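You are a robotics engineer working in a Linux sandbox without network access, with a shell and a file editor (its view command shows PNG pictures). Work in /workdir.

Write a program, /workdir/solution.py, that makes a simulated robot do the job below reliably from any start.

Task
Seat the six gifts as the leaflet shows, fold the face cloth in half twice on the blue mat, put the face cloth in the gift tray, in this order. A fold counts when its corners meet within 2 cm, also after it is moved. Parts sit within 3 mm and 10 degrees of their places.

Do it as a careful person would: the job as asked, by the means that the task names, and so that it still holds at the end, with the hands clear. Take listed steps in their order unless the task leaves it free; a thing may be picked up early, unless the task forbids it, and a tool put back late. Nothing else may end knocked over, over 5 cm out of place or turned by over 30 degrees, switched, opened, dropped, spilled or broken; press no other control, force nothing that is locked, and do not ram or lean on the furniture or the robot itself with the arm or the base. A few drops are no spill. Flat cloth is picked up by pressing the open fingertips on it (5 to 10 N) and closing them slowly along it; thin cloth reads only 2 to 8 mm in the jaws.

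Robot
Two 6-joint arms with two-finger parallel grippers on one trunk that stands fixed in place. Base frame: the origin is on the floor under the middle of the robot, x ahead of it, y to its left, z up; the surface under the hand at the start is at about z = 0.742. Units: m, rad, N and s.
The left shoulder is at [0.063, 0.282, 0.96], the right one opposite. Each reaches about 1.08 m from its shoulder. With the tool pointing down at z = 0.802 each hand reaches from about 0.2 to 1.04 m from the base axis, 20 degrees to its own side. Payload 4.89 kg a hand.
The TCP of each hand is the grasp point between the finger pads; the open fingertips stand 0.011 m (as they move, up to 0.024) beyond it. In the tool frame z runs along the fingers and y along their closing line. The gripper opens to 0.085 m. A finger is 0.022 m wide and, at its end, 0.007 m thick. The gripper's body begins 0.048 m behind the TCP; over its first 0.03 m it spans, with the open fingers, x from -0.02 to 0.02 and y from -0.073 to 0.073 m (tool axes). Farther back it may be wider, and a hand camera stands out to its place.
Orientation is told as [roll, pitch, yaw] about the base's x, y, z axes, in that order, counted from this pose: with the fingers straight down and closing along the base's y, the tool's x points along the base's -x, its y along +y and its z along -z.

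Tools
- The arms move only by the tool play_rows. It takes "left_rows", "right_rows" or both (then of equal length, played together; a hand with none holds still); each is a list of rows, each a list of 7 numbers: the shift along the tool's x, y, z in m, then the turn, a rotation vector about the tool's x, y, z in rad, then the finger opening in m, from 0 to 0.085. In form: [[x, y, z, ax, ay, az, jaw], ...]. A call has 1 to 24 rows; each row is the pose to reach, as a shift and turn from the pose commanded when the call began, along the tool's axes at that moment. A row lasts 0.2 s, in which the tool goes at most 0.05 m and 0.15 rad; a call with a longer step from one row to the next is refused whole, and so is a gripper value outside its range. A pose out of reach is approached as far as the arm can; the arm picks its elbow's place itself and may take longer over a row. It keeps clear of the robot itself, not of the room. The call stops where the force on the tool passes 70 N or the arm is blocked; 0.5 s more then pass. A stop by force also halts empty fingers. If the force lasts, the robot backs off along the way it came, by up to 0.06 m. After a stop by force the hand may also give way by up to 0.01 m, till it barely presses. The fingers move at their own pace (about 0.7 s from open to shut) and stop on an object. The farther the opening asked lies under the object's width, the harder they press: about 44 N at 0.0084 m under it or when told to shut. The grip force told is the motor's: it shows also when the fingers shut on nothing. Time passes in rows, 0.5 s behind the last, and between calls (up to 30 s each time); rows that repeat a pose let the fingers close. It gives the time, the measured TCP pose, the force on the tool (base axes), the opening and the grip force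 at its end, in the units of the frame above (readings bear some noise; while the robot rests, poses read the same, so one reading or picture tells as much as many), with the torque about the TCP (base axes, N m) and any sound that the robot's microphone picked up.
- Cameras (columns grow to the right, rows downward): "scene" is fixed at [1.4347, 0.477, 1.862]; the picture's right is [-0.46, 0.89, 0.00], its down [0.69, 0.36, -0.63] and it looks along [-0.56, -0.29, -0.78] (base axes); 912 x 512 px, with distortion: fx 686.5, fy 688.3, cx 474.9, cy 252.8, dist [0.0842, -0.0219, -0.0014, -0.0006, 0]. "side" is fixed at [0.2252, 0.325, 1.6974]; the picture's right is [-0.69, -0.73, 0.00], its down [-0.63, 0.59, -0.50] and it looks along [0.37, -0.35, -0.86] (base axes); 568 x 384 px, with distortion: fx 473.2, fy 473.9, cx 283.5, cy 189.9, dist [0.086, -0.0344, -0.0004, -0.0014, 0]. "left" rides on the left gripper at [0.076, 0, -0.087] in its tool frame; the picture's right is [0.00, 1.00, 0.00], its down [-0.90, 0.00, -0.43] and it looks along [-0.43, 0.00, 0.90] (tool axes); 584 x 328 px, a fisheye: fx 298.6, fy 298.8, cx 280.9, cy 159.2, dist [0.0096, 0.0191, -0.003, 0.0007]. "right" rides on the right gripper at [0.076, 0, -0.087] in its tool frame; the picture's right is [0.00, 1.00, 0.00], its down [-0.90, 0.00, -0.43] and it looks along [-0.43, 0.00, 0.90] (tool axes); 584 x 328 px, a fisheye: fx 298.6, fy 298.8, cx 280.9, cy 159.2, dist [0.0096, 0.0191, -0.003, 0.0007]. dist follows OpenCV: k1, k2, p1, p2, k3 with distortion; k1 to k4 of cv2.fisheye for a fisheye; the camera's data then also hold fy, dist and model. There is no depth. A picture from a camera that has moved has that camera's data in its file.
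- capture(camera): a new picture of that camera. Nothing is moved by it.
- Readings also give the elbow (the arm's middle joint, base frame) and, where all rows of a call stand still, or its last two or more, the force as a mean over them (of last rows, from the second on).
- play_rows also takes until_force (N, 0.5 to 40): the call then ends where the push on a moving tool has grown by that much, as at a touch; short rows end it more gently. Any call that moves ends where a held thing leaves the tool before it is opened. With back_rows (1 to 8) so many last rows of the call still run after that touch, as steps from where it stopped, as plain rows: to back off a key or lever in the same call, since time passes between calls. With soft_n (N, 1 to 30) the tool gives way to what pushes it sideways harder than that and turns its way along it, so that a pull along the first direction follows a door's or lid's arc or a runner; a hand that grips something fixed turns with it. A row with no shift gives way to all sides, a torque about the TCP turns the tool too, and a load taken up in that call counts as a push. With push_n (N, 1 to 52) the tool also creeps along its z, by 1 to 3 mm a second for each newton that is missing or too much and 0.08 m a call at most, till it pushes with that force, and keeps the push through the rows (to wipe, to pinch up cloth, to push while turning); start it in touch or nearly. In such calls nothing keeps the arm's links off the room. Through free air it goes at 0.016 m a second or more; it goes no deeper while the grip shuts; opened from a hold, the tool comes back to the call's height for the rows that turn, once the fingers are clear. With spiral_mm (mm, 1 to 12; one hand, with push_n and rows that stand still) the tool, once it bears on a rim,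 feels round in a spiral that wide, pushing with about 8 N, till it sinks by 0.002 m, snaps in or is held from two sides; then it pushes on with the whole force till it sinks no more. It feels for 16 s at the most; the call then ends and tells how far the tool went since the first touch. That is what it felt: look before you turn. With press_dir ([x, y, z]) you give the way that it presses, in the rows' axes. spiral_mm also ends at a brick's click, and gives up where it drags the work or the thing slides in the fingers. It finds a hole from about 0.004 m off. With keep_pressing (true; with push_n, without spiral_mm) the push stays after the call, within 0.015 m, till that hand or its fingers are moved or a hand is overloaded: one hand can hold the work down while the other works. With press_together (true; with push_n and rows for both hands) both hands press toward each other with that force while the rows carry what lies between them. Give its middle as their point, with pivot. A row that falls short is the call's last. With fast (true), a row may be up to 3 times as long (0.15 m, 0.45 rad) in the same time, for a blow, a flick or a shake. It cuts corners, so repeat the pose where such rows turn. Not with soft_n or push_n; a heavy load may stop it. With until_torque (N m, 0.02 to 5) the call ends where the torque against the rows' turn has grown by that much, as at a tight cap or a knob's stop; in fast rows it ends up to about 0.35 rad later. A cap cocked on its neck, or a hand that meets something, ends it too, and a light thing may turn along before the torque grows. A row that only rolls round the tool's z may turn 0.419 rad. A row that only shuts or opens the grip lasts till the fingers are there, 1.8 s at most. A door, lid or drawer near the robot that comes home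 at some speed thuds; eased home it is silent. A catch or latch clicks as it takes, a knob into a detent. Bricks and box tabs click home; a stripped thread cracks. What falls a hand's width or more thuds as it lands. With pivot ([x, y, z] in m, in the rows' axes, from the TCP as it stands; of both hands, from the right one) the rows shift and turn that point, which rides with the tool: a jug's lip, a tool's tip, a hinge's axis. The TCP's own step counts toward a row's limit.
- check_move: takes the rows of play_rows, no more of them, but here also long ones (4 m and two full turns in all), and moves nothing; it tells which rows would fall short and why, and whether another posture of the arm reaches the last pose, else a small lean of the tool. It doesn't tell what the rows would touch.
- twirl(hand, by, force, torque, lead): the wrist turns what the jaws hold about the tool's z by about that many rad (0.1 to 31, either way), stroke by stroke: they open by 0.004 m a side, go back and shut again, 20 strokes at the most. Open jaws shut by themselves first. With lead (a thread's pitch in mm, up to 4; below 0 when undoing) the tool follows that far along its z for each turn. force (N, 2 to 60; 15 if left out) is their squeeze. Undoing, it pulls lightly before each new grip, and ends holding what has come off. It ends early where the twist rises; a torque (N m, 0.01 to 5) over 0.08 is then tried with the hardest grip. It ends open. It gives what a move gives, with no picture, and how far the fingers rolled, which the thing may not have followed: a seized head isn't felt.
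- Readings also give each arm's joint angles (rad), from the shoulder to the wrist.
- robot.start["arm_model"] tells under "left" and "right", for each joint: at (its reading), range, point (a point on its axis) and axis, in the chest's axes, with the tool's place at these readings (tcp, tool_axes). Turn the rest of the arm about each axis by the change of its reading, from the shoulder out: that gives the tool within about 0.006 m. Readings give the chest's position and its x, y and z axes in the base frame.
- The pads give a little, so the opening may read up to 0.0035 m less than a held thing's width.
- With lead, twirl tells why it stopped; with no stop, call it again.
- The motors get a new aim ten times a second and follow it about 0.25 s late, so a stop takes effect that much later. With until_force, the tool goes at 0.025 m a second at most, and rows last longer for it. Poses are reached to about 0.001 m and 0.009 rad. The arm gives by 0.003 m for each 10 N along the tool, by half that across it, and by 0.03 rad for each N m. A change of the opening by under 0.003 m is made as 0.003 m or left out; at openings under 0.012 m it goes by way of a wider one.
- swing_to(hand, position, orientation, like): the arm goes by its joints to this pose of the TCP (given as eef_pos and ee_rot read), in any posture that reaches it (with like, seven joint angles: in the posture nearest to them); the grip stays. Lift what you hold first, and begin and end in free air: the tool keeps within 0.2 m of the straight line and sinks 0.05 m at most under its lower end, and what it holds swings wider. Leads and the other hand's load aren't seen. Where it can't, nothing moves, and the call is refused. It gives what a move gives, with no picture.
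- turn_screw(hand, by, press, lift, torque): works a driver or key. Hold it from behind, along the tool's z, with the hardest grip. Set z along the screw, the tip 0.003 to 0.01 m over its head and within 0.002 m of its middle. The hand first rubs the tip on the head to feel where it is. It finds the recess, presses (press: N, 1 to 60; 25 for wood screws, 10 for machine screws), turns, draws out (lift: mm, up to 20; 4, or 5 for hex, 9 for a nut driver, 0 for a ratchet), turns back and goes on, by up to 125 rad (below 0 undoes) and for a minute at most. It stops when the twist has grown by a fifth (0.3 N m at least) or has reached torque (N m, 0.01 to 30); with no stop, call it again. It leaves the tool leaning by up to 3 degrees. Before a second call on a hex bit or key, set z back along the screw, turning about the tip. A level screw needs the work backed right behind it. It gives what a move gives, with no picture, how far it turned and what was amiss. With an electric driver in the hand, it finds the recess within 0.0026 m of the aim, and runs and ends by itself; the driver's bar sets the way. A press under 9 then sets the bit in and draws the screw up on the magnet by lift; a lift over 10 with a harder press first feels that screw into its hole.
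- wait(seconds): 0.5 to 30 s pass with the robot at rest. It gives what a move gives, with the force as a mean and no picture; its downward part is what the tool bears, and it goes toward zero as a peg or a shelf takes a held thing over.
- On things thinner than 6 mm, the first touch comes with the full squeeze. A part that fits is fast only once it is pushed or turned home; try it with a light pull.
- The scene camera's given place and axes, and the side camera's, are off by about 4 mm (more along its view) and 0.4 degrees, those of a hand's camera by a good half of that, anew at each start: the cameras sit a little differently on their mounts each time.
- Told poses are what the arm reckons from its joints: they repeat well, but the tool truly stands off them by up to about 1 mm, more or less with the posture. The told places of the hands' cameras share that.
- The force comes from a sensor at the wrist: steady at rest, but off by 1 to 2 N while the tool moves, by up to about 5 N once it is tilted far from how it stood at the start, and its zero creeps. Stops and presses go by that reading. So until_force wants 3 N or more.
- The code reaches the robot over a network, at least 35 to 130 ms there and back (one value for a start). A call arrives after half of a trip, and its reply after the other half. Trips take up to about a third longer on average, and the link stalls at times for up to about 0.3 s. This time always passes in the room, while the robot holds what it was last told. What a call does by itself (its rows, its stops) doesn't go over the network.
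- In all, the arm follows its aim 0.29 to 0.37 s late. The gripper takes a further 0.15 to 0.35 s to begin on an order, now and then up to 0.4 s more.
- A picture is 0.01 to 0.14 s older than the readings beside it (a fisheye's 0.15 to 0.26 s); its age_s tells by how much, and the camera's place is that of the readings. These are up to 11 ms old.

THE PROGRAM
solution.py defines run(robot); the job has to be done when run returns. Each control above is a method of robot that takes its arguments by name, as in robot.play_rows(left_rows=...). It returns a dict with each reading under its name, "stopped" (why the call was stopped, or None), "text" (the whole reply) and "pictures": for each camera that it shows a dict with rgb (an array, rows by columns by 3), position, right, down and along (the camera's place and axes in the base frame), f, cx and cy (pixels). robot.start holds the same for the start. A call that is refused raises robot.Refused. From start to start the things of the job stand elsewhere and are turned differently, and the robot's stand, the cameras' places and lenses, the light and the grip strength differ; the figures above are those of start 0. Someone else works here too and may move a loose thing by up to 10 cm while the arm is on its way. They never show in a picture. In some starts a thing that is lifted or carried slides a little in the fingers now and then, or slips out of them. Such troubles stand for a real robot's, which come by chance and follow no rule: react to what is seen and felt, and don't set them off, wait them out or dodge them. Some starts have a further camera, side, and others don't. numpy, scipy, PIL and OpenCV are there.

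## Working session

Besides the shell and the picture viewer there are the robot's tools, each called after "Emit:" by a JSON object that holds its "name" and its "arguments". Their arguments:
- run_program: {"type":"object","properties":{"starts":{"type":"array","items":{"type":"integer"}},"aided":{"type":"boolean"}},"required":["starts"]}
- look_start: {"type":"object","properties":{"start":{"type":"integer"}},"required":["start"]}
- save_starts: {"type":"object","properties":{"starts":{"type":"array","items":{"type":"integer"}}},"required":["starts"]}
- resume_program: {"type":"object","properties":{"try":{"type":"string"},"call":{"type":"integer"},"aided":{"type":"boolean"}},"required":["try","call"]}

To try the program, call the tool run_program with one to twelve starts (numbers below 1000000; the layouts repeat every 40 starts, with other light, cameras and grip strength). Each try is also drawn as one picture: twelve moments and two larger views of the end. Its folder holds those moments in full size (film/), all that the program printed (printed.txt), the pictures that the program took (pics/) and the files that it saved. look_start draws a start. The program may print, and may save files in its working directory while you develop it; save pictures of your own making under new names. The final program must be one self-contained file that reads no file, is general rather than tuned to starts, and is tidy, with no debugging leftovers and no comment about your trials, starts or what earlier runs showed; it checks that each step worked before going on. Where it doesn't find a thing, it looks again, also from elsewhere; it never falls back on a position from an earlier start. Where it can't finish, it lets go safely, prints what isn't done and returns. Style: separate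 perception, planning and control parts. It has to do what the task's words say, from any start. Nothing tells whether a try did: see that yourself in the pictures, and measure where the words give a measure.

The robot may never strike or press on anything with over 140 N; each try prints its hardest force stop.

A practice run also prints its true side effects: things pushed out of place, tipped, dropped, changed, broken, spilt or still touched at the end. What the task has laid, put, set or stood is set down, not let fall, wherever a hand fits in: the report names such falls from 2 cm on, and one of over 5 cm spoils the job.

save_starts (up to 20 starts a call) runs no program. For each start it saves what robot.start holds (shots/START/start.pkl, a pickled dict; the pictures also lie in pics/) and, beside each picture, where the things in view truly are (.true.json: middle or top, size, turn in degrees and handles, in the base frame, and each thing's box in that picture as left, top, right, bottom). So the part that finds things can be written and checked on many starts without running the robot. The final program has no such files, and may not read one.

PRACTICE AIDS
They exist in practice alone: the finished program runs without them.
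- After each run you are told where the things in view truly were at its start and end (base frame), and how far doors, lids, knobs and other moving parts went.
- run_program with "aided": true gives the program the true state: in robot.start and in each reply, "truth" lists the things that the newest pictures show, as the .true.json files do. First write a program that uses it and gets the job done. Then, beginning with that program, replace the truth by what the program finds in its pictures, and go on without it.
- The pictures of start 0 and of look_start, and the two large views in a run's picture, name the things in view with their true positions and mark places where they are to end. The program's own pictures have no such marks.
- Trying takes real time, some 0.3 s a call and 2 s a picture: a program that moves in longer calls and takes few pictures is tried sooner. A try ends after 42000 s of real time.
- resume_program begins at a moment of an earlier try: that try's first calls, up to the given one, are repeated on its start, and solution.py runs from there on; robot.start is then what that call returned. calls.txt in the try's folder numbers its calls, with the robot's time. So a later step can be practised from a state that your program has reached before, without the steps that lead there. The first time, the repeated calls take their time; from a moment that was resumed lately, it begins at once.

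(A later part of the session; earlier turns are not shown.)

Emit:
{"name": "run_program", "arguments": {"starts": [755,760,761,763,766,767,768,769,770,771,773,795]}}

```text
start 755: the program ran to its end; ended at 689 s after 285 calls; force stops 0; side effects: none; picture: runs/074_start755/film.png
truly, at the start (base frame, m): gift tray middle [0.405, 0.053, 0.759], turned -179.0 degrees; face cream jar middle [0.514, -0.156, 0.76], turned 119.0 degrees; serum bottle middle [0.621, -0.057, 0.754], turned -76.0 degrees; eye cream pot middle [0.672, 0.129, 0.756], turned -152.0 degrees; lip balm pot middle [0.703, -0.064, 0.756], turned -141.0 degrees; guest soap middle [0.61, -0.142, 0.754], turned 59.0 degrees; guest soap middle [0.587, 0.064, 0.754], turned -61.0 degrees; face cloth middle [0.83, 0.131, 0.765], its own corners [[0.914, 0.144, 0.745], [0.793, 0.098, 0.748], [0.711, 0.092, 0.745], [0.864, 0.099, 0.777]], 28% lying open; blue mat top [0.629, 0.028, 0.742], turned -175.0 degrees; gift tray top [0.406, 0.0, 0.746], turned -179.0 degrees; gift leaflet middle [0.693, -0.314, 0.873], turned -171.0 degrees
truly, at the end (base frame, m): gift tray middle [0.404, 0.049, 0.759], turned 179.0 degrees; face cream jar middle [0.475, 0.136, 0.784], turned 88.0 degrees; serum bottle middle [0.42, 0.136, 0.778], turned 179.0 degrees; eye cream pot middle [0.374, 0.113, 0.78], turned 178.0 degrees; lip balm pot middle [0.374, 0.164, 0.78], turned -141.0 degrees; guest soap middle [0.328, 0.114, 0.778], turned -1.0 degrees; guest soap middle [0.329, 0.164, 0.778], turned -1.0 degrees; face cloth middle [0.39, -0.007, 0.763], its own corners [[0.452, 0.045, 0.749], [0.448, 0.05, 0.766], [0.449, 0.053, 0.76], [0.452, 0.054, 0.755]], 24% lying open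; blue mat top [0.629, 0.028, 0.742], turned -175.0 degrees; gift tray top [0.403, -0.004, 0.746], turned 179.0 degrees
truly, parts that move: mailer right inner wall turns from 90 (shut) to 0 (open) degrees: 0 at the start, 0 to 0 on the way, 0 at the end; mailer right wall top turns from 90 (shut) to 0 (open) degrees: 0 at the start, 0 to 0 on the way, 0 at the end; mailer right outer wall turns from 90 (shut) to 0 (open) degrees: -0 at the start, -0 to -0 on the way, -0 at the end; mailer right front ear turns from 90 (shut) to 0 (open) degrees: -0 at the start, -0 to -0 on the way, -0 at the end
Setback: stopped in row 19 (left hand): the held thing left the tool; the commanded pose is now the measured one.
Done: the six gifts are seated, and the face cloth lies folded twice in the tray.

start 760: the program ran to its end; ended at 1142 s after 448 calls; force stops 0; side effects: none; picture: runs/074_start760/film.png
truly, at the start (base frame, m): gift tray middle [0.443, 0.038, 0.759], turned 172.0 degrees; face cream jar middle [0.683, -0.199, 0.76], turned -101.0 degrees; serum bottle middle [0.699, -0.042, 0.754], turned 9.0 degrees; eye cream pot middle [0.701, 0.15, 0.756], turned -114.0 degrees; lip balm pot middle [0.564, -0.177, 0.756], turned 61.0 degrees; guest soap middle [0.459, -0.174, 0.754], turned -32.0 degrees; guest soap middle [0.695, 0.071, 0.754], turned -1.0 degrees; face cloth middle [0.935, -0.052, 0.767], its own corners [[1.011, -0.029, 0.745], [0.892, -0.06, 0.748], [0.819, -0.072, 0.745], [0.959, -0.112, 0.75]], 23% lying open; blue mat top [0.664, -0.048, 0.742], turned 172.0 degrees; gift tray top [0.435, -0.014, 0.746], turned 172.0 degrees; gift leaflet middle [0.596, -0.383, 0.873], turned 177.0 degrees; boxed perfume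 middle [0.739, -0.653, 0.925], turned 89.0 degrees; boxed perfume middle [0.812, -0.661, 0.925], turned 87.0 degrees
truly, at the end (base frame, m): gift tray middle [0.443, 0.038, 0.759], turned 172.0 degrees; face cream jar middle [0.526, 0.115, 0.784], turned -109.0 degrees; serum bottle middle [0.471, 0.123, 0.778], turned 171.0 degrees; eye cream pot middle [0.422, 0.106, 0.78], turned -123.0 degrees; lip balm pot middle [0.43, 0.156, 0.78], turned 54.0 degrees; guest soap middle [0.377, 0.113, 0.778], turned -9.0 degrees; guest soap middle [0.384, 0.162, 0.778], turned -8.0 degrees; face cloth middle [0.446, -0.014, 0.763], its own corners [[0.381, -0.073, 0.761], [0.387, -0.066, 0.769], [0.382, -0.065, 0.749], [0.382, -0.071, 0.754]], 24% lying open; blue mat top [0.664, -0.048, 0.742], turned 172.0 degrees; gift tray top [0.436, -0.014, 0.746], turned 172.0 degrees; gift leaflet middle [0.596, -0.383, 0.873], turned 177.0 degrees
truly, parts that move: mailer right inner wall turns from 90 (shut) to 0 (open) degrees: 0 at the start, 0 to 0 on the way, 0 at the end; mailer right wall top turns from 90 (shut) to 0 (open) degrees: 0 at the start, 0 to 0 on the way, 0 at the end; mailer right outer wall turns from 90 (shut) to 0 (open) degrees: -0 at the start, -0 to -0 on the way, -0 at the end; mailer right front ear turns from 90 (shut) to 0 (open) degrees: -0 at the start, -0 to -0 on the way, -0 at the end
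Setback: the serum bottle is not in the fingers.
Setback: the face cloth has slipped from the right hand.
Setback: the fingers did not get the face cloth.
Done: the six gifts are seated, and the face cloth lies folded twice in the tray.

start 761: the program ran to its end; ended at 604 s after 256 calls; force stops 0; side effects: none; picture: runs/074_start761/film.png
truly, at the start (base frame, m): gift tray middle [0.368, 0.004, 0.759], turned -171.0 degrees; face cream jar middle [0.558, -0.081, 0.76], turned 60.0 degrees; serum bottle middle [0.708, 0.085, 0.754], turned 97.0 degrees; eye cream pot middle [0.593, 0.104, 0.756], turned -176.0 degrees; lip balm pot middle [0.745, -0.14, 0.756], turned -174.0 degrees; guest soap middle [0.607, 0.002, 0.754], turned 160.0 degrees; guest soap middle [0.516, 0.036, 0.754], turned 63.0 degrees; face cloth middle [0.885, 0.034, 0.765], its own corners [[0.942, 0.079, 0.745], [0.849, -0.002, 0.748], [0.792, -0.042, 0.745], [0.95, 0.006, 0.762]], 24% lying open; blue mat top [0.619, 0.003, 0.742], turned -173.0 degrees; gift tray top [0.376, -0.048, 0.746], turned -171.0 degrees; gift leaflet middle [0.573, -0.351, 0.873], turned -173.0 degrees; boxed perfume middle [0.846, -0.563, 0.925], turned 104.0 degrees; boxed perfume middle [0.919, -0.553, 0.925], turned 101.0 degrees; boxed perfume middle [0.854, -0.636, 0.925], turned 101.0 degrees
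truly, at the end (base frame, m): gift tray middle [0.368, 0.004, 0.759], turned -171.0 degrees; face cream jar middle [0.423, 0.102, 0.784], turned 69.0 degrees; serum bottle middle [0.369, 0.094, 0.778], turned -171.0 degrees; eye cream pot middle [0.328, 0.062, 0.78], turned -167.0 degrees; lip balm pot middle [0.32, 0.112, 0.78], turned -135.0 degrees; guest soap middle [0.282, 0.054, 0.778], turned -171.0 degrees; guest soap middle [0.275, 0.104, 0.778], turned 9.0 degrees; face cloth middle [0.363, -0.049, 0.76], its own corners [[0.431, -0.108, 0.758], [0.431, -0.091, 0.767], [0.431, -0.093, 0.749], [0.431, -0.105, 0.753]], 27% lying open; blue mat top [0.619, 0.003, 0.742], turned -173.0 degrees; gift tray top [0.377, -0.048, 0.746], turned -171.0 degrees; gift leaflet middle [0.573, -0.351, 0.873], turned -173.0 degrees
truly, parts that move: mailer right inner wall turns from 90 (shut) to 0 (open) degrees: 0 at the start, 0 to 0 on the way, 0 at the end; mailer right wall top turns from 90 (shut) to 0 (open) degrees: 0 at the start, 0 to 0 on the way, 0 at the end; mailer right lid wing turns from 90 (shut) to 0 (open) degrees: 0 at the start, 0 to 0 on the way, 0 at the end; mailer right back ear turns from 90 (shut) to 0 (open) degrees: 0 at the start, 0 to 0 on the way, 0 at the end
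Done: the six gifts are seated, and the face cloth lies folded twice in the tray.

start 763: the program ran to its end; ended at 1362 s after 541 calls; force stops 0; side effects: none; picture: runs/074_start763/film.png
truly, at the start (base frame, m): gift tray middle [0.447, -0.052, 0.759], turned 166.0 degrees; face cream jar middle [0.71, -0.041, 0.76], turned 74.0 degrees; serum bottle middle [0.599, -0.111, 0.754], turned -8.0 degrees; eye cream pot middle [0.715, 0.038, 0.756], turned 50.0 degrees; lip balm pot middle [0.748, -0.204, 0.756], turned -62.0 degrees; guest soap middle [0.668, -0.119, 0.754], turned -171.0 degrees; guest soap middle [0.809, 0.041, 0.754], turned -91.0 degrees; face cloth middle [0.937, -0.096, 0.768], its own corners [[1.009, -0.063, 0.745], [0.897, -0.12, 0.748], [0.835, -0.141, 0.745], [0.984, -0.139, 0.762]], 23% lying open; blue mat top [0.69, -0.09, 0.742], turned 167.0 degrees; gift tray top [0.434, -0.104, 0.746], turned 166.0 degrees; gift leaflet middle [0.459, -0.395, 0.873], turned 167.0 degrees; boxed perfume middle [0.705, -0.7, 0.925], turned 83.0 degrees; boxed perfume middle [0.777, -0.716, 0.925], turned 81.0 degrees
truly, at the end (base frame, m): gift tray middle [0.447, -0.052, 0.759], turned 166.0 degrees; face cream jar middle [0.536, 0.017, 0.784], turned 64.0 degrees; serum bottle middle [0.483, 0.029, 0.778], turned 166.0 degrees; eye cream pot middle [0.431, 0.017, 0.78], turned 36.0 degrees; lip balm pot middle [0.444, 0.066, 0.78], turned -76.0 degrees; guest soap middle [0.388, 0.027, 0.778], turned 167.0 degrees; guest soap middle [0.399, 0.075, 0.778], turned 166.0 degrees; face cloth middle [0.424, -0.094, 0.761], its own corners [[0.468, -0.174, 0.761], [0.464, -0.171, 0.753], [0.462, -0.159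, 0.749], [0.471, -0.161, 0.767]], 27% lying open; blue mat top [0.69, -0.09, 0.742], turned 167.0 degrees; gift tray top [0.435, -0.104, 0.746], turned 166.0 degrees; gift leaflet middle [0.459, -0.395, 0.873], turned 167.0 degrees
truly, parts that move: mailer right inner wall turns from 90 (shut) to 0 (open) degrees: 0 at the start, 0 to 0 on the way, 0 at the end; mailer right wall top turns from 90 (shut) to 0 (open) degrees: 0 at the start, 0 to 0 on the way, 0 at the end; mailer right front ear turns from 90 (shut) to 0 (open) degrees: -0 at the start, -0 to -0 on the way, -0 at the end; mailer right outer wall turns from 90 (shut) to 0 (open) degrees: -0 at the start, -0 to -0 on the way, -0 at the end
Setback: the sea salt soap is not in the fingers.
Setback: the corners of the face cloth lie 18 mm apart.
Done: the six gifts are seated, and the face cloth lies folded twice in the tray.

start 766: the program ran to its end; ended at 720 s after 310 calls; force stops 0; side effects: none; picture: runs/074_start766/film.png
truly, at the start (base frame, m): gift tray middle [0.409, 0.045, 0.759], turned 179.0 degrees; face cream jar middle [0.517, -0.207, 0.76], turned -168.0 degrees; serum bottle middle [0.708, 0.077, 0.754], turned 67.0 degrees; eye cream pot middle [0.706, -0.158, 0.756], turned -94.0 degrees; lip balm pot middle [0.673, -0.03, 0.756], turned 79.0 degrees; guest soap middle [0.558, -0.079, 0.754], turned 83.0 degrees; guest soap middle [0.581, 0.122, 0.754], turned 143.0 degrees; face cloth middle [0.896, -0.019, 0.77], its own corners [[0.972, -0.011, 0.745], [0.851, -0.031, 0.746], [0.773, -0.022, 0.745], [0.938, -0.064, 0.771]], 23% lying open; blue mat top [0.648, -0.041, 0.742], turned 175.0 degrees; gift tray top [0.408, -0.007, 0.746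], turned 179.0 degrees; gift leaflet middle [0.535, -0.368, 0.873], turned 174.0 degrees; boxed perfume middle [0.745, -0.642, 0.925], turned 91.0 degrees; boxed perfume middle [0.818, -0.648, 0.925], turned 89.0 degrees; boxed perfume middle [0.737, -0.715, 0.925], turned 89.0 degrees; boxed perfume middle [0.807, -0.722, 0.925], turned 79.0 degrees
truly, at the end (base frame, m): gift tray middle [0.411, 0.046, 0.759], turned 179.0 degrees; face cream jar middle [0.483, 0.132, 0.784], turned -173.0 degrees; serum bottle middle [0.429, 0.134, 0.778], turned 178.0 degrees; eye cream pot middle [0.382, 0.109, 0.78], turned -98.0 degrees; lip balm pot middle [0.383, 0.161, 0.78], turned 79.0 degrees; guest soap middle [0.336, 0.111, 0.778], turned -1.0 degrees; guest soap middle [0.337, 0.16, 0.778], turned 178.0 degrees; face cloth middle [0.411, 0.001, 0.76], its own corners [[0.351, -0.049, 0.769], [0.359, -0.06, 0.749], [0.346, -0.059, 0.753], [0.348, -0.059, 0.764]], 25% lying open; blue mat top [0.648, -0.041, 0.742], turned 175.0 degrees; gift tray top [0.41, -0.007, 0.746], turned 179.0 degrees; gift leaflet middle [0.535, -0.368, 0.873], turned 174.0 degrees
truly, parts that move: mailer right inner wall turns from 90 (shut) to 0 (open) degrees: 0 at the start, 0 to 0 on the way, 0 at the end; mailer right wall top turns from 90 (shut) to 0 (open) degrees: 0 at the start, 0 to 0 on the way, 0 at the end
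Setback: a finger met something.
Done: the six gifts are seated, and the face cloth lies folded twice in the tray.

start 767: the program ran to its end; ended at 904 s after 371 calls; force stops 0; side effects: none; picture: runs/074_start767/film.png
truly, at the start (base frame, m): gift tray middle [0.448, -0.148, 0.759], turned 166.0 degrees; face cream jar middle [0.508, -0.357, 0.76], turned -4.0 degrees; serum bottle middle [0.7, -0.169, 0.754], turned -10.0 degrees; eye cream pot middle [0.818, -0.156, 0.756], turned 164.0 degrees; lip balm pot middle [0.601, -0.169, 0.756], turned 123.0 degrees; guest soap middle [0.592, -0.252, 0.754], turned -164.0 degrees; guest soap middle [0.647, -0.081, 0.754], turned -162.0 degrees; face cloth middle [0.87, -0.251, 0.767], its own corners [[0.942, -0.248, 0.745], [0.824, -0.261, 0.747], [0.761, -0.278, 0.745], [0.905, -0.299, 0.778]], 24% lying open; blue mat top [0.696, -0.226, 0.742], turned 167.0 degrees; gift tray top [0.435, -0.2, 0.746], turned 166.0 degrees; gift leaflet middle [0.581, -0.558, 0.873], turned 166.0 degrees; boxed perfume middle [0.709, -0.835, 0.925], turned 83.0 degrees
truly, at the end (base frame, m): gift tray middle [0.448, -0.145, 0.759], turned 163.0 degrees; face cream jar middle [0.539, -0.081, 0.784], turned -11.0 degrees; serum bottle middle [0.488, -0.066, 0.778], turned 163.0 degrees; eye cream pot middle [0.437, -0.076, 0.78], turned 153.0 degrees; lip balm pot middle [0.451, -0.028, 0.78], turned 106.0 degrees; guest soap middle [0.392, -0.064, 0.778], turned 163.0 degrees; guest soap middle [0.407, -0.015, 0.778], turned 163.0 degrees; face cloth middle [0.437, -0.186, 0.762], its own corners [[0.485, -0.262, 0.76], [0.471, -0.258, 0.767], [0.469, -0.255, 0.749], [0.482, -0.261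, 0.75]], 25% lying open; blue mat top [0.696, -0.226, 0.742], turned 167.0 degrees; gift tray top [0.433, -0.196, 0.746], turned 163.0 degrees; gift leaflet middle [0.581, -0.558, 0.873], turned 166.0 degrees
truly, parts that move: mailer right inner wall turns from 90 (shut) to 0 (open) degrees: 0 at the start, 0 to 0 on the way, 0 at the end; mailer right wall top turns from 90 (shut) to 0 (open) degrees: 0 at the start, 0 to 0 on the way, 0 at the end; mailer right back ear turns from 90 (shut) to 0 (open) degrees: 0 at the start, 0 to 0 on the way, 0 at the end; mailer right outer wall turns from 90 (shut) to 0 (open) degrees: -0 at the start, -0 to -0 on the way, -0 at the end
Setback: a finger met something.
Setback: stopped in row 12 (right hand): the held thing left the tool; the commanded pose is now the measured one.
Done: the six gifts are seated, and the face cloth lies folded twice in the tray.

start 768: the program ran to its end; ended at 2626 s after 1110 calls; force stops 0; side effects: none; picture: runs/074_start768/film.png
truly, at the start (base frame, m): gift tray middle [0.404, 0.022, 0.759], turned 179.0 degrees; face cream jar middle [0.522, -0.214, 0.76], turned 105.0 degrees; serum bottle middle [0.583, -0.064, 0.754], turned -17.0 degrees; eye cream pot middle [0.628, -0.199, 0.756], turned -36.0 degrees; lip balm pot middle [0.657, -0.051, 0.756], turned -145.0 degrees; guest soap middle [0.729, -0.195, 0.754], turned -173.0 degrees; guest soap middle [0.663, 0.08, 0.754], turned 0.0 degrees; face cloth middle [0.861, 0.026, 0.768], its own corners [[0.936, 0.036, 0.745], [0.816, 0.018, 0.745], [0.738, 0.017, 0.745], [0.904, -0.023, 0.773]], 24% lying open; blue mat top [0.642, -0.04, 0.742], turned 177.0 degrees; gift tray top [0.404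, -0.031, 0.746], turned 179.0 degrees; gift leaflet middle [0.505, -0.372, 0.873], turned 173.0 degrees
truly, at the end (base frame, m): gift tray middle [0.406, 0.022, 0.759], turned 179.0 degrees; face cream jar middle [0.477, 0.109, 0.784], turned 105.0 degrees; serum bottle middle [0.422, 0.11, 0.778], turned 179.0 degrees; eye cream pot middle [0.376, 0.086, 0.78], turned -39.0 degrees; lip balm pot middle [0.376, 0.137, 0.78], turned -146.0 degrees; guest soap middle [0.33, 0.086, 0.778], turned 179.0 degrees; guest soap middle [0.33, 0.135, 0.778], turned 0.0 degrees; face cloth middle [0.404, -0.022, 0.762], its own corners [[0.464, -0.071, 0.749], [0.461, -0.081, 0.767], [0.474, -0.08, 0.759], [0.47, -0.074, 0.754]], 26% lying open; blue mat top [0.642, -0.04, 0.742], turned 177.0 degrees; gift tray top [0.406, -0.031, 0.746], turned 179.0 degrees; gift leaflet middle [0.505, -0.372, 0.873], turned 173.0 degrees
truly, parts that move: mailer right inner wall turns from 90 (shut) to 0 (open) degrees: 0 at the start, 0 to 0 on the way, 0 at the end; mailer right wall top turns from 90 (shut) to 0 (open) degrees: 0 at the start, 0 to 0 on the way, 0 at the end; mailer right outer wall turns from 90 (shut) to 0 (open) degrees: -0 at the start, -0 to -0 on the way, -0 at the end; mailer right front ear turns from 90 (shut) to 0 (open) degrees: -0 at the start, -0 to -0 on the way, -0 at the end; mailer right back ear turns from 90 (shut) to 0 (open) degrees: 0 at the start, 0 to 0 on the way, 0 at the end; mailer right lid wing turns from 90 (shut) to 0 (open) degrees: 0 at the start, 0 to 0 on the way, 0 at the end
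Setback: the corners of the face cloth lie 21 mm apart.
Setback: the corners of the face cloth lie 21 mm apart.
Setback: a fold went wrong.
Setback: the corners of the face cloth lie 24 mm apart.
Setback: the corners of the face cloth lie 18 mm apart.
Done: the six gifts are seated, and the face cloth lies folded twice in the tray.

start 769: the program ran to its end; ended at 694 s after 285 calls; force stops 0; side effects: none; picture: runs/074_start769/film.png
truly, at the start (base frame, m): gift tray middle [0.388, -0.255, 0.759], turned -169.0 degrees; face cream jar middle [0.57, -0.236, 0.76], turned 121.0 degrees; serum bottle middle [0.677, -0.272, 0.754], turned -20.0 degrees; eye cream pot middle [0.665, -0.17, 0.756], turned 137.0 degrees; lip balm pot middle [0.567, -0.435, 0.756], turned 41.0 degrees; guest soap middle [0.712, -0.357, 0.754], turned -18.0 degrees; guest soap middle [0.589, -0.358, 0.754], turned 156.0 degrees; face cloth middle [0.861, -0.187, 0.767], its own corners [[0.896, -0.123, 0.745], [0.842, -0.235, 0.747], [0.804, -0.292, 0.745], [0.921, -0.187, 0.776]], 24% lying open; blue mat top [0.629, -0.273, 0.742], turned -174.0 degrees; gift tray top [0.398, -0.307, 0.746], turned -169.0 degrees; gift leaflet middle [0.66, -0.608, 0.873], turned -174.0 degrees
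truly, at the end (base frame, m): gift tray middle [0.383, -0.255, 0.759], turned -170.0 degrees; face cream jar middle [0.436, -0.157, 0.784], turned 130.0 degrees; serum bottle middle [0.383, -0.166, 0.778], turned -171.0 degrees; eye cream pot middle [0.341, -0.198, 0.78], turned 143.0 degrees; lip balm pot middle [0.333, -0.148, 0.78], turned 55.0 degrees; guest soap middle [0.296, -0.205, 0.778], turned 9.0 degrees; guest soap middle [0.288, -0.156, 0.778], turned -170.0 degrees; face cloth middle [0.389, -0.313, 0.762], its own corners [[0.439, -0.25, 0.749], [0.44, -0.255, 0.768], [0.433, -0.24, 0.76], [0.441, -0.244, 0.756]], 24% lying open; blue mat top [0.629, -0.273, 0.742], turned -174.0 degrees; gift tray top [0.391, -0.307, 0.746], turned -170.0 degrees
truly, parts that move: mailer right inner wall turns from 90 (shut) to 0 (open) degrees: 0 at the start, 0 to 0 on the way, 0 at the end; mailer right wall top turns from 90 (shut) to 0 (open) degrees: 0 at the start, 0 to 0 on the way, 0 at the end; mailer right back ear turns from 90 (shut) to 0 (open) degrees: 0 at the start, 0 to 0 on the way, 0 at the end; mailer right lid wing turns from 90 (shut) to 0 (open) degrees: 0 at the start, 0 to 0 on the way, 0 at the end; mailer right outer wall turns from 90 (shut) to 0 (open) degrees: -0 at the start, -0 to -0 on the way, -0 at the end
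Done: the six gifts are seated, and the face cloth lies folded twice in the tray.

start 770: the program ran to its end; ended at 733 s after 309 calls; force stops 0; side effects: none; picture: runs/074_start770/film.png
truly, at the start (base frame, m): gift tray middle [0.46, -0.222, 0.759], turned 170.0 degrees; face cream jar middle [0.688, -0.451, 0.76], turned 178.0 degrees; serum bottle middle [0.646, -0.182, 0.754], turned 110.0 degrees; eye cream pot middle [0.636, -0.101, 0.756], turned 70.0 degrees; lip balm pot middle [0.679, -0.301, 0.756], turned 89.0 degrees; guest soap middle [0.578, -0.446, 0.754], turned -135.0 degrees; guest soap middle [0.572, -0.019, 0.754], turned -33.0 degrees; face cloth middle [0.9, -0.324, 0.766], its own corners [[0.96, -0.297, 0.745], [0.855, -0.348, 0.746], [0.799, -0.379, 0.745], [0.945, -0.369, 0.78]], 24% lying open; blue mat top [0.662, -0.254, 0.742], turned 169.0 degrees; gift tray top [0.451, -0.274, 0.746], turned 170.0 degrees; gift leaflet middle [0.508, -0.583, 0.873], turned 170.0 degrees; boxed perfume middle [0.696, -0.862, 0.925], turned 85.0 degrees
truly, at the end (base frame, m): gift tray middle [0.457, -0.224, 0.759], turned 171.0 degrees; face cream jar middle [0.54, -0.147, 0.784], turned -162.0 degrees; serum bottle middle [0.486, -0.138, 0.778], turned 171.0 degrees; eye cream pot middle [0.436, -0.157, 0.78], turned 61.0 degrees; lip balm pot middle [0.444, -0.106, 0.78], turned 80.0 degrees; guest soap middle [0.39, -0.15, 0.778], turned 171.0 degrees; guest soap middle [0.399, -0.1, 0.778], turned -9.0 degrees; face cloth middle [0.44, -0.279, 0.763], its own corners [[0.51, -0.241, 0.751], [0.507, -0.241, 0.774], [0.511, -0.229, 0.763], [0.515, -0.234, 0.761]], 25% lying open; blue mat top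 [0.662, -0.254, 0.742], turned 169.0 degrees; gift tray top [0.449, -0.276, 0.746], turned 171.0 degrees; gift leaflet middle [0.508, -0.583, 0.873], turned 170.0 degrees
truly, parts that move: mailer right inner wall turns from 90 (shut) to 0 (open) degrees: 0 at the start, 0 to 0 on the way, 0 at the end; mailer right wall top turns from 90 (shut) to 0 (open) degrees: 0 at the start, 0 to 0 on the way, 0 at the end; mailer right back ear turns from 90 (shut) to 0 (open) degrees: 0 at the start, 0 to 0 on the way, 0 at the end; mailer right outer wall turns from 90 (shut) to 0 (open) degrees: -0 at the start, -0 to -0 on the way, -0 at the end; mailer right lid wing turns from 90 (shut) to 0 (open) degrees: 0 at the start, 0 to 0 on the way, 0 at the end
Setback: no hand can take the honey soap.
Done: the six gifts are seated, and the face cloth lies folded twice in the tray.

start 771: the program ran to its end; ended at 661 s after 272 calls; force stops 0; side effects: none; picture: runs/074_start771/film.png
truly, at the start (base frame, m): gift tray middle [0.411, 0.072, 0.759], turned 166.0 degrees; face cream jar middle [0.618, -0.084, 0.76], turned -116.0 degrees; serum bottle middle [0.737, 0.098, 0.754], turned -153.0 degrees; eye cream pot middle [0.672, 0.165, 0.756], turned -160.0 degrees; lip balm pot middle [0.699, -0.045, 0.756], turned 35.0 degrees; guest soap middle [0.619, 0.053, 0.754], turned 9.0 degrees; guest soap middle [0.664, -0.188, 0.754], turned -138.0 degrees; face cloth middle [0.843, -0.095, 0.766], its own corners [[0.915, -0.065, 0.745], [0.799, -0.102, 0.746], [0.733, -0.115, 0.745], [0.866, -0.164, 0.745]], 23% lying open; blue mat top [0.649, -0.01, 0.742], turned 170.0 degrees; gift tray top [0.398, 0.02, 0.746], turned 166.0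 degrees; gift leaflet middle [0.58, -0.349, 0.873], turned 166.0 degrees
truly, at the end (base frame, m): gift tray middle [0.409, 0.07, 0.759], turned 164.0 degrees; face cream jar middle [0.5, 0.134, 0.784], turned -132.0 degrees; serum bottle middle [0.448, 0.149, 0.778], turned 164.0 degrees; eye cream pot middle [0.395, 0.139, 0.78], turned -173.0 degrees; lip balm pot middle [0.411, 0.187, 0.78], turned 18.0 degrees; guest soap middle [0.353, 0.151, 0.778], turned -16.0 degrees; guest soap middle [0.367, 0.199, 0.778], turned 164.0 degrees; face cloth middle [0.401, 0.012, 0.761], its own corners [[0.358, 0.081, 0.77], [0.362, 0.077, 0.749], [0.366, 0.089, 0.752], [0.358, 0.093, 0.758]], 26% lying open; blue mat top [0.649, -0.01, 0.742], turned 170.0 degrees; gift tray top [0.394, 0.019, 0.746], turned 164.0 degrees; gift leaflet middle [0.58, -0.349, 0.873], turned 166.0 degrees; boxed perfume middle [0.699, -0.617, 0.925], turned 87.0 degrees
truly, parts that move: mailer right inner wall turns from 90 (shut) to 0 (open) degrees: 0 at the start, 0 to 0 on the way, 0 at the end; mailer right wall top turns from 90 (shut) to 0 (open) degrees: 0 at the start, 0 to 0 on the way, 0 at the end; mailer right outer wall turns from 90 (shut) to 0 (open) degrees: -0 at the start, -0 to -0 on the way, -0 at the end; mailer right front ear turns from 90 (shut) to 0 (open) degrees: -0 at the start, -0 to -0 on the way, -0 at the end
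Setback: the serum bottle did not go into its pocket.
Done: the six gifts are seated, and the face cloth lies folded twice in the tray.

start 773: the program ran to its end; ended at 897 s after 371 calls; force stops 0; side effects: none; picture: runs/074_start773/film.png
truly, at the start (base frame, m): gift tray middle [0.82, 0.018, 0.759], turned -77.0 degrees; face cream jar middle [0.756, 0.305, 0.76], turned 4.0 degrees; serum bottle middle [0.896, 0.411, 0.754], turned -69.0 degrees; eye cream pot middle [0.945, 0.235, 0.756], turned 116.0 degrees; lip balm pot middle [0.844, 0.301, 0.756], turned -73.0 degrees; guest soap middle [0.82, 0.223, 0.754], turned -90.0 degrees; guest soap middle [0.71, 0.218, 0.754], turned 40.0 degrees; face cloth middle [0.679, 0.46, 0.768], its own corners [[0.635, 0.52, 0.745], [0.712, 0.424, 0.748], [0.742, 0.357, 0.745], [0.706, 0.518, 0.759]], 24% lying open; blue mat top [0.796, 0.263, 0.742], turned -78.0 degrees; gift tray top [0.872, 0.03, 0.746], turned -77.0 degrees
truly, at the end (base frame, m): gift tray middle [0.821, 0.018, 0.759], turned -77.0 degrees; face cream jar middle [0.72, 0.067, 0.784], turned 17.0 degrees; serum bottle middle [0.731, 0.014, 0.778], turned -77.0 degrees; eye cream pot middle [0.766, -0.026, 0.78], turned 129.0 degrees; lip balm pot middle [0.717, -0.037, 0.78], turned -67.0 degrees; guest soap middle [0.776, -0.071, 0.778], turned -78.0 degrees; guest soap middle [0.727, -0.081, 0.778], turned 103.0 degrees; face cloth middle [0.87, 0.026, 0.761], its own corners [[0.92, 0.099, 0.753], [0.91, 0.091, 0.749], [0.917, 0.088, 0.77], [0.919, 0.101, 0.76]], 27% lying open; blue mat top [0.796, 0.263, 0.742], turned -78.0 degrees; gift tray top [0.873, 0.03, 0.746], turned -77.0 degrees
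truly, parts that move: mailer right inner wall turns from 90 (shut) to 0 (open) degrees: 0 at the start, 0 to 0 on the way, 0 at the end; mailer right wall top turns from 90 (shut) to 0 (open) degrees: 0 at the start, 0 to 0 on the way, 0 at the end; mailer right outer wall turns from 90 (shut) to 0 (open) degrees: -0 at the start, -0 to -0 on the way, -0 at the end; mailer right front ear turns from 90 (shut) to 0 (open) degrees: -0 at the start, -0 to -0 on the way, -0 at the end; mailer right back ear turns from 90 (shut) to 0 (open) degrees: 0 at the start, 0 to 0 on the way, 0 at the end; mailer right lid wing turns from 90 (shut) to 0 (open) degrees: 0 at the start, 0 to 0 on the way, 0 at the end
Setback: stopped in row 10 (left hand): the held thing left the tool; the commanded pose is now the measured one.
Done: the six gifts are seated, and the face cloth lies folded twice in the tray.

start 795: the program ran to its end; ended at 1591 s after 696 calls; force stops 0; side effects: none; picture: runs/074_start795/film.png
truly, at the start (base frame, m): gift tray middle [0.405, 0.053, 0.759], turned -179.0 degrees; face cream jar middle [0.514, -0.156, 0.76], turned 119.0 degrees; serum bottle middle [0.621, -0.057, 0.754], turned -76.0 degrees; eye cream pot middle [0.672, 0.129, 0.756], turned -152.0 degrees; lip balm pot middle [0.703, -0.064, 0.756], turned -141.0 degrees; guest soap middle [0.61, -0.142, 0.754], turned 59.0 degrees; guest soap middle [0.587, 0.064, 0.754], turned -61.0 degrees; face cloth middle [0.83, 0.131, 0.765], its own corners [[0.914, 0.144, 0.745], [0.793, 0.098, 0.748], [0.711, 0.092, 0.745], [0.864, 0.099, 0.777]], 28% lying open; blue mat top [0.629, 0.028, 0.742], turned -175.0 degrees; gift tray top [0.406, 0.0, 0.746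], turned -179.0 degrees; gift leaflet middle [0.693, -0.314, 0.873], turned -171.0 degrees
truly, at the end (base frame, m): gift tray middle [0.408, 0.054, 0.759], turned -179.0 degrees; face cream jar middle [0.476, 0.143, 0.784], turned 119.0 degrees; serum bottle middle [0.422, 0.142, 0.778], turned -179.0 degrees; eye cream pot middle [0.376, 0.116, 0.78], turned -151.0 degrees; lip balm pot middle [0.375, 0.167, 0.78], turned -137.0 degrees; guest soap middle [0.33, 0.116, 0.778], turned 1.0 degrees; guest soap middle [0.329, 0.165, 0.778], turned 1.0 degrees; face cloth middle [0.414, 0.003, 0.763], its own corners [[0.36, -0.056, 0.749], [0.355, -0.06, 0.755], [0.355, -0.06, 0.76], [0.355, -0.047, 0.766]], 24% lying open; blue mat top [0.629, 0.028, 0.742], turned -175.0 degrees; gift tray top [0.409, 0.001, 0.746], turned -179.0 degrees
truly, parts that move: mailer right inner wall turns from 90 (shut) to 0 (open) degrees: 0 at the start, 0 to 0 on the way, 0 at the end; mailer right wall top turns from 90 (shut) to 0 (open) degrees: 0 at the start, 0 to 0 on the way, 0 at the end; mailer right outer wall turns from 90 (shut) to 0 (open) degrees: -0 at the start, -0 to -0 on the way, -0 at the end; mailer right front ear turns from 90 (shut) to 0 (open) degrees: -0 at the start, -0 to -0 on the way, -0 at the end; mailer right back ear turns from 90 (shut) to 0 (open) degrees: 0 at the start, 0 to 0 on the way, 0 at the end; mailer right lid wing turns from 90 (shut) to 0 (open) degrees: 0 at the start, 0 to 0 on the way, 0 at the end
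Setback: stopped in row 5 (left hand): the held thing left the tool; the commanded pose is now the measured one.
Setback: the corners of the face cloth lie 19 mm apart.
Setback: the corners of the face cloth lie 19 mm apart.
Setback: the corners of the face cloth lie 19 mm apart.
Done: the six gifts are seated, and the face cloth lies folded twice in the tray.
```

```bash
cd /workdir && cat > t/r074.txt <<'EOF'
755|404 49 179|475 136 784 0,420 136 778 179,374 113 780 0,374 164 780 0,328 114 778 -1,329 164 778 -1|452 45 749,448 50 766,449 53 760,452 54 755
760|443 38 172|526 115 784 0,471 123 778 171,422 106 780 0,430 156 780 0,377 113 778 -9,384 162 778 -8|381 -73 761,387 -66 769,382 -65 749,382 -71 754
761|368 4 -171|423 102 784 0,369 94 778 -171,328 62 780 0,320 112 780 0,282 54 778 -171,275 104 778 9|431 -108 758,431 -91 767,431 -93 749,431 -105 753
763|447 -52 166|536 17 784 0,483 29 778 166,431 17 780 0,444 66 780 0,388 27 778 167,399 75 778 166|468 -174 761,464 -171 753,462 -159 749,471 -161 767
766|411 46 179|483 132 784 0,429 134 778 178,382 109 780 0,383 161 780 0,336 111 778 -1,337 160 778 178|351 -49 769,359 -60 749,346 -59 753,348 -59 764
767|448 -145 163|539 -81 784 0,488 -66 778 163,437 -76 780 0,451 -28 780 0,392 -64 778 163,407 -15 778 163|485 -262 760,471 -258 767,469 -255 749,482 -261 750
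768|406 22 179|477 109 784 0,422 110 778 179,376 86 780 0,376 137 780 0,330 86 778 179,330 135 778 0|464 -71 749,461 -81 767,474 -80 759,470 -74 754
769|383 -255 -170|436 -157 784 0,383 -166 778 -171,341 -198 780 0,333 -148 780 0,296 -205 778 9,288 -156 778 -170|439 -250 749,440 -255 768,433 -240 760,441 -244 756
770|457 -224 171|540 -147 784 0,486 -138 778 171,436 -157 780 0,444 -106 780 0,390 -150 778 171,399 -100 778 -9|510 -241 751,507 -241 774,511 -229 763,515 -234 761
771|409 70 164|500 134 784 0,448 149 778 164,395 139 780 0,411 187 780 0,353 151 778 -16,367 199 778 164|358 81 770,362 77 749,366 89 752,358 93 758
773|821 18 -77|720 67 784 0,731 14 778 -77,766 -26 780 0,717 -37 780 0,776 -71 778 -78,727 -81 778 103|920 99 753,910 91 749,917 88 770,919 101 760
795|408 54 -179|476 143 784 0,422 142 778 -179,376 116 780 0,375 167 780 0,330 116 778 1,329 165 778 1|360 -56 749,355 -60 755,355 -60 760,355 -47 766
EOF
cat t/judge.py; python t/judge.py t/r074.txt; cmp solution.py solution_074.py && echo same; wc solution.py; ls runs | tail -15
```

```text
"""python t/judge.py FILE ; lines: start | tray x y yaw | 6x gift x y z yaw | 4x corner x y z  (mm, deg)"""
import sys; sys.path.insert(0,'/workdir')
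from sol import *
for l in open(sys.argv[1]):
    s,T,G,K=[np.array(p.replace(',',' ').split(),float) for p in l.split('|')]
    tray=np.array([T[0]/1e3,T[1]/1e3,np.radians(T[2])]); G=G.reshape(6,4); K=K.reshape(4,3)
    off=norm(to_local(tray,G[:,:2]/1e3)-[g.pocket for g in GIFTS])*1e3
    dz=G[:,2]-[(POCKET_FLOOR+g.height/2)*1e3 for g in GIFTS]
    ang=[abs(wrap(a-T[2],np.degrees(g.period))) for a,g in zip(G[:,3],GIFTS) if g.period]
    D=norm(K[:,None]-K); H=norm(K[:,None,:2]-K[:,:2])
    print('%d gifts: off %.1f dz %.1f turn %.0f | corners: level %.1f  with height %.1f'%(s[0],off.max(),np.abs(dz).max(),max(ang),H.max(),D.max()),'hem pairs 3d',np.round([D[k,k-1] for k in range(4)]))
755 gifts: off 1.5 dz 0.5 turn 0 | corners: level 9.0  with height 18.2 hem pairs 3d [11. 18.  7.  6.]
760 gifts: off 2.6 dz 0.5 turn 1 | corners: level 9.2  with height 20.6 hem pairs 3d [ 7. 12. 21.  8.]
761 gifts: off 1.4 dz 0.5 turn 0 | corners: level 17.0  with height 19.8 hem pairs 3d [ 6. 19. 18. 13.]
763 gifts: off 2.1 dz 0.5 turn 1 | corners: level 16.2  with height 20.2 hem pairs 3d [15.  9. 13. 20.]
766 gifts: off 2.0 dz 0.5 turn 1 | corners: level 13.6  with height 24.2 hem pairs 3d [12. 24. 14. 11.]
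767 gifts: off 2.2 dz 0.5 turn 0 | corners: level 17.5  with height 20.6 hem pairs 3d [10. 16. 18. 14.]
768 gifts: off 2.3 dz 0.5 turn 1 | corners: level 13.5  with height 20.8 hem pairs 3d [ 8. 21. 15.  9.]
769 gifts: off 1.3 dz 0.5 turn 1 | corners: level 16.6  with height 19.7 hem pairs 3d [ 9. 20. 18. 10.]
770 gifts: off 1.0 dz 0.5 turn 0 | corners: level 12.6  with height 23.2 hem pairs 3d [13. 23. 17.  7.]
771 gifts: off 2.1 dz 0.5 turn 0 | corners: level 16.5  with height 21.7 hem pairs 3d [17. 22. 13. 11.]
773 gifts: off 1.8 dz 0.5 turn 1 | corners: level 13.5  with height 22.3 hem pairs 3d [ 7. 13. 22. 17.]
795 gifts: off 1.3 dz 0.5 turn 0 | corners: level 13.0  with height 19.9 hem pairs 3d [20.  9.  5. 14.]
same
  2739  16577 136705 solution.py
071_start752
072_start715
073_start715
074_start755
074_start760
074_start761
074_start763
074_start766
074_start767
074_start768
074_start769
074_start770
074_start771
074_start773
074_start795
```

```bash
cd /workdir && ls; ls t | head -100; wc -l src/*; grep -n -i "pat\b\|flatten\|smooth\|press" src/*.py | head -50
```

```text
__pycache__
build.py
cl.py
cv.py
cz.py
dev.py
ed.py
exp
gl.py
k.sh
lg.sh
montage.py
pics
pv.py
res.py
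runs
shots
sol.py
sol_old.py
solution.py
solution_067.py
solution_068.py
solution_070.py
solution_074.py
solution_q3_exp.py
sq.py
src
src_068
src_070
src_074
src_old10
src_old2
src_old3
src_old4
src_old5
src_old6
src_old7
src_old8
src_old9
start0
t
v
arms.pkl
arr.py
ba.py
body.pkl
caps.py
carry.py
carry2.py
cast.py
chk.py
chk2.py
chk3.py
chk4.py
chk5.py
col.py
cp.py
cv2v.py
d2.py
d3.py
d4.py
d5.py
d6.py
droop.py
drops.py
ds.py
dz.py
end3.py
endm.py
ev.py
feat.py
fp.py
fplan.py
gap.py
gn.py
hem.py
hem2.py
hem3.py
hem4.py
hemall.py
hs.py
inhand.py
judge.py
kin.py
lay.py
lie.py
mc.py
mc2.py
miss.py
mounts.pkl
mounts.py
moved.py
one.py
pairs.py
pk.py
pk2.py
pk3.py
pk4.py
pk5.py
plan.py
r067.txt
r068.txt
r070.txt
r071.txt
r074.txt
r65.py
recal.py
rg.py
s069.py
seq.py
shots.py
show.py
sit.py
sqerr.py
st.py
stage.py
states.py
survey.py
tips.py
tr733.py
tray.py
trk.py
unf.py
up.py
wedge.py
wp.py
wp2.py
    75 src/00_head.py
    90 src/10_geometry.py
   415 src/20_see.py
   138 src/22_see_lie.py
   197 src/25_see_cloth.py
   477 src/40_plan.py
   428 src/45_plan_cloth.py
   654 src/60_control.py
   244 src/65_control_cloth.py
    21 src/90_run.py
  2739 total
src/00_head.py:9:from contextlib import suppress
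src/20_see.py:396:    for view in itertools.compress(views, np.array(shown) > min(0.9, max(shown, default=1) - 0.01)):
src/25_see_cloth.py:63:    angles, leaving, arriving, smooth = np.radians(np.arange(0, 360, 5)), [], [], []
src/25_see_cloth.py:72:        smooth.append(1 - 0.7 * chart.cover(np.float32(rough), inside, angle) / area(inside))
src/25_see_cloth.py:74:    scores = np.sqrt(np.abs(np.array(leaving) * second)) * smooth
src/25_see_cloth.py:106:    """How far an open cloth is from a smooth square: by its sides, its diagonals or dents in its hems."""
src/45_plan_cloth.py:25:SQUEEZE_DEPTH, SQUEEZE_PRESS = 0.027, 0.002
src/45_plan_cloth.py:193:def plan_pat(bench, stack, layers):
src/45_plan_cloth.py:194:    """How the shut fingertips press the open corner of the folded cloth flat, or None."""
src/45_plan_cloth.py:201:    point = at_height(stack[0] + SQUEEZE_DEPTH * way, TABLE - SQUEEZE_PRESS)
src/45_plan_cloth.py:362:    """How both hands scoop up a hem of the cloth that lies open and lay it smooth on a square."""
src/60_control.py:162:            with suppress(Setback):
src/60_control.py:170:                with suppress(Setback):
src/60_control.py:198:            with suppress(Setback):
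src/60_control.py:243:        with suppress(Setback):
src/60_control.py:465:                with suppress(Unfinished):
src/65_control_cloth.py:62:        """Press the open fingertips on the cloth and close them along it."""
src/65_control_cloth.py:176:    def pat(self, cloth, stack, layers):
src/65_control_cloth.py:177:        plan = plan_pat(self.bench, stack, layers)
src/65_control_cloth.py:218:        self.pat(cloth, stack, 4)
src/65_control_cloth.py:238:        self.pat(cloth, stack, IN_TRAY)
```

```bash
cd /workdir && ls runs/074_start770 runs/074_start770/film; ls runs/074_start770/pics | tail -12; cat runs/074_start770/printed.txt; tail -5 runs/074_start770/calls.txt
```

```text
runs/074_start770:
calls.txt
film
film.png
pics
printed.txt
solution.py

runs/074_start770/film:
00_0s.png
01_37s.png
02_63s.png
03_109s.png
04_136s.png
05_182s.png
06_224s.png
07_296s.png
08_368s.png
09_486s.png
10_602s.png
11_733s.png
331_right.json
331_right.png
333_right.json
333_right.png
343_right.json
343_right.png
345_right.json
345_right.png
347_right.json
347_right.png
349_right.json
349_right.png
Setback: no hand can take the honey soap.
Done: the six gifts are seated, and the face cloth lies folded twice in the tray.
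305 725.8 s play_rows
306 726.2 s capture
307 728.4 s play_rows
308 729.5 s play_rows
309 733.0 s play_rows
```

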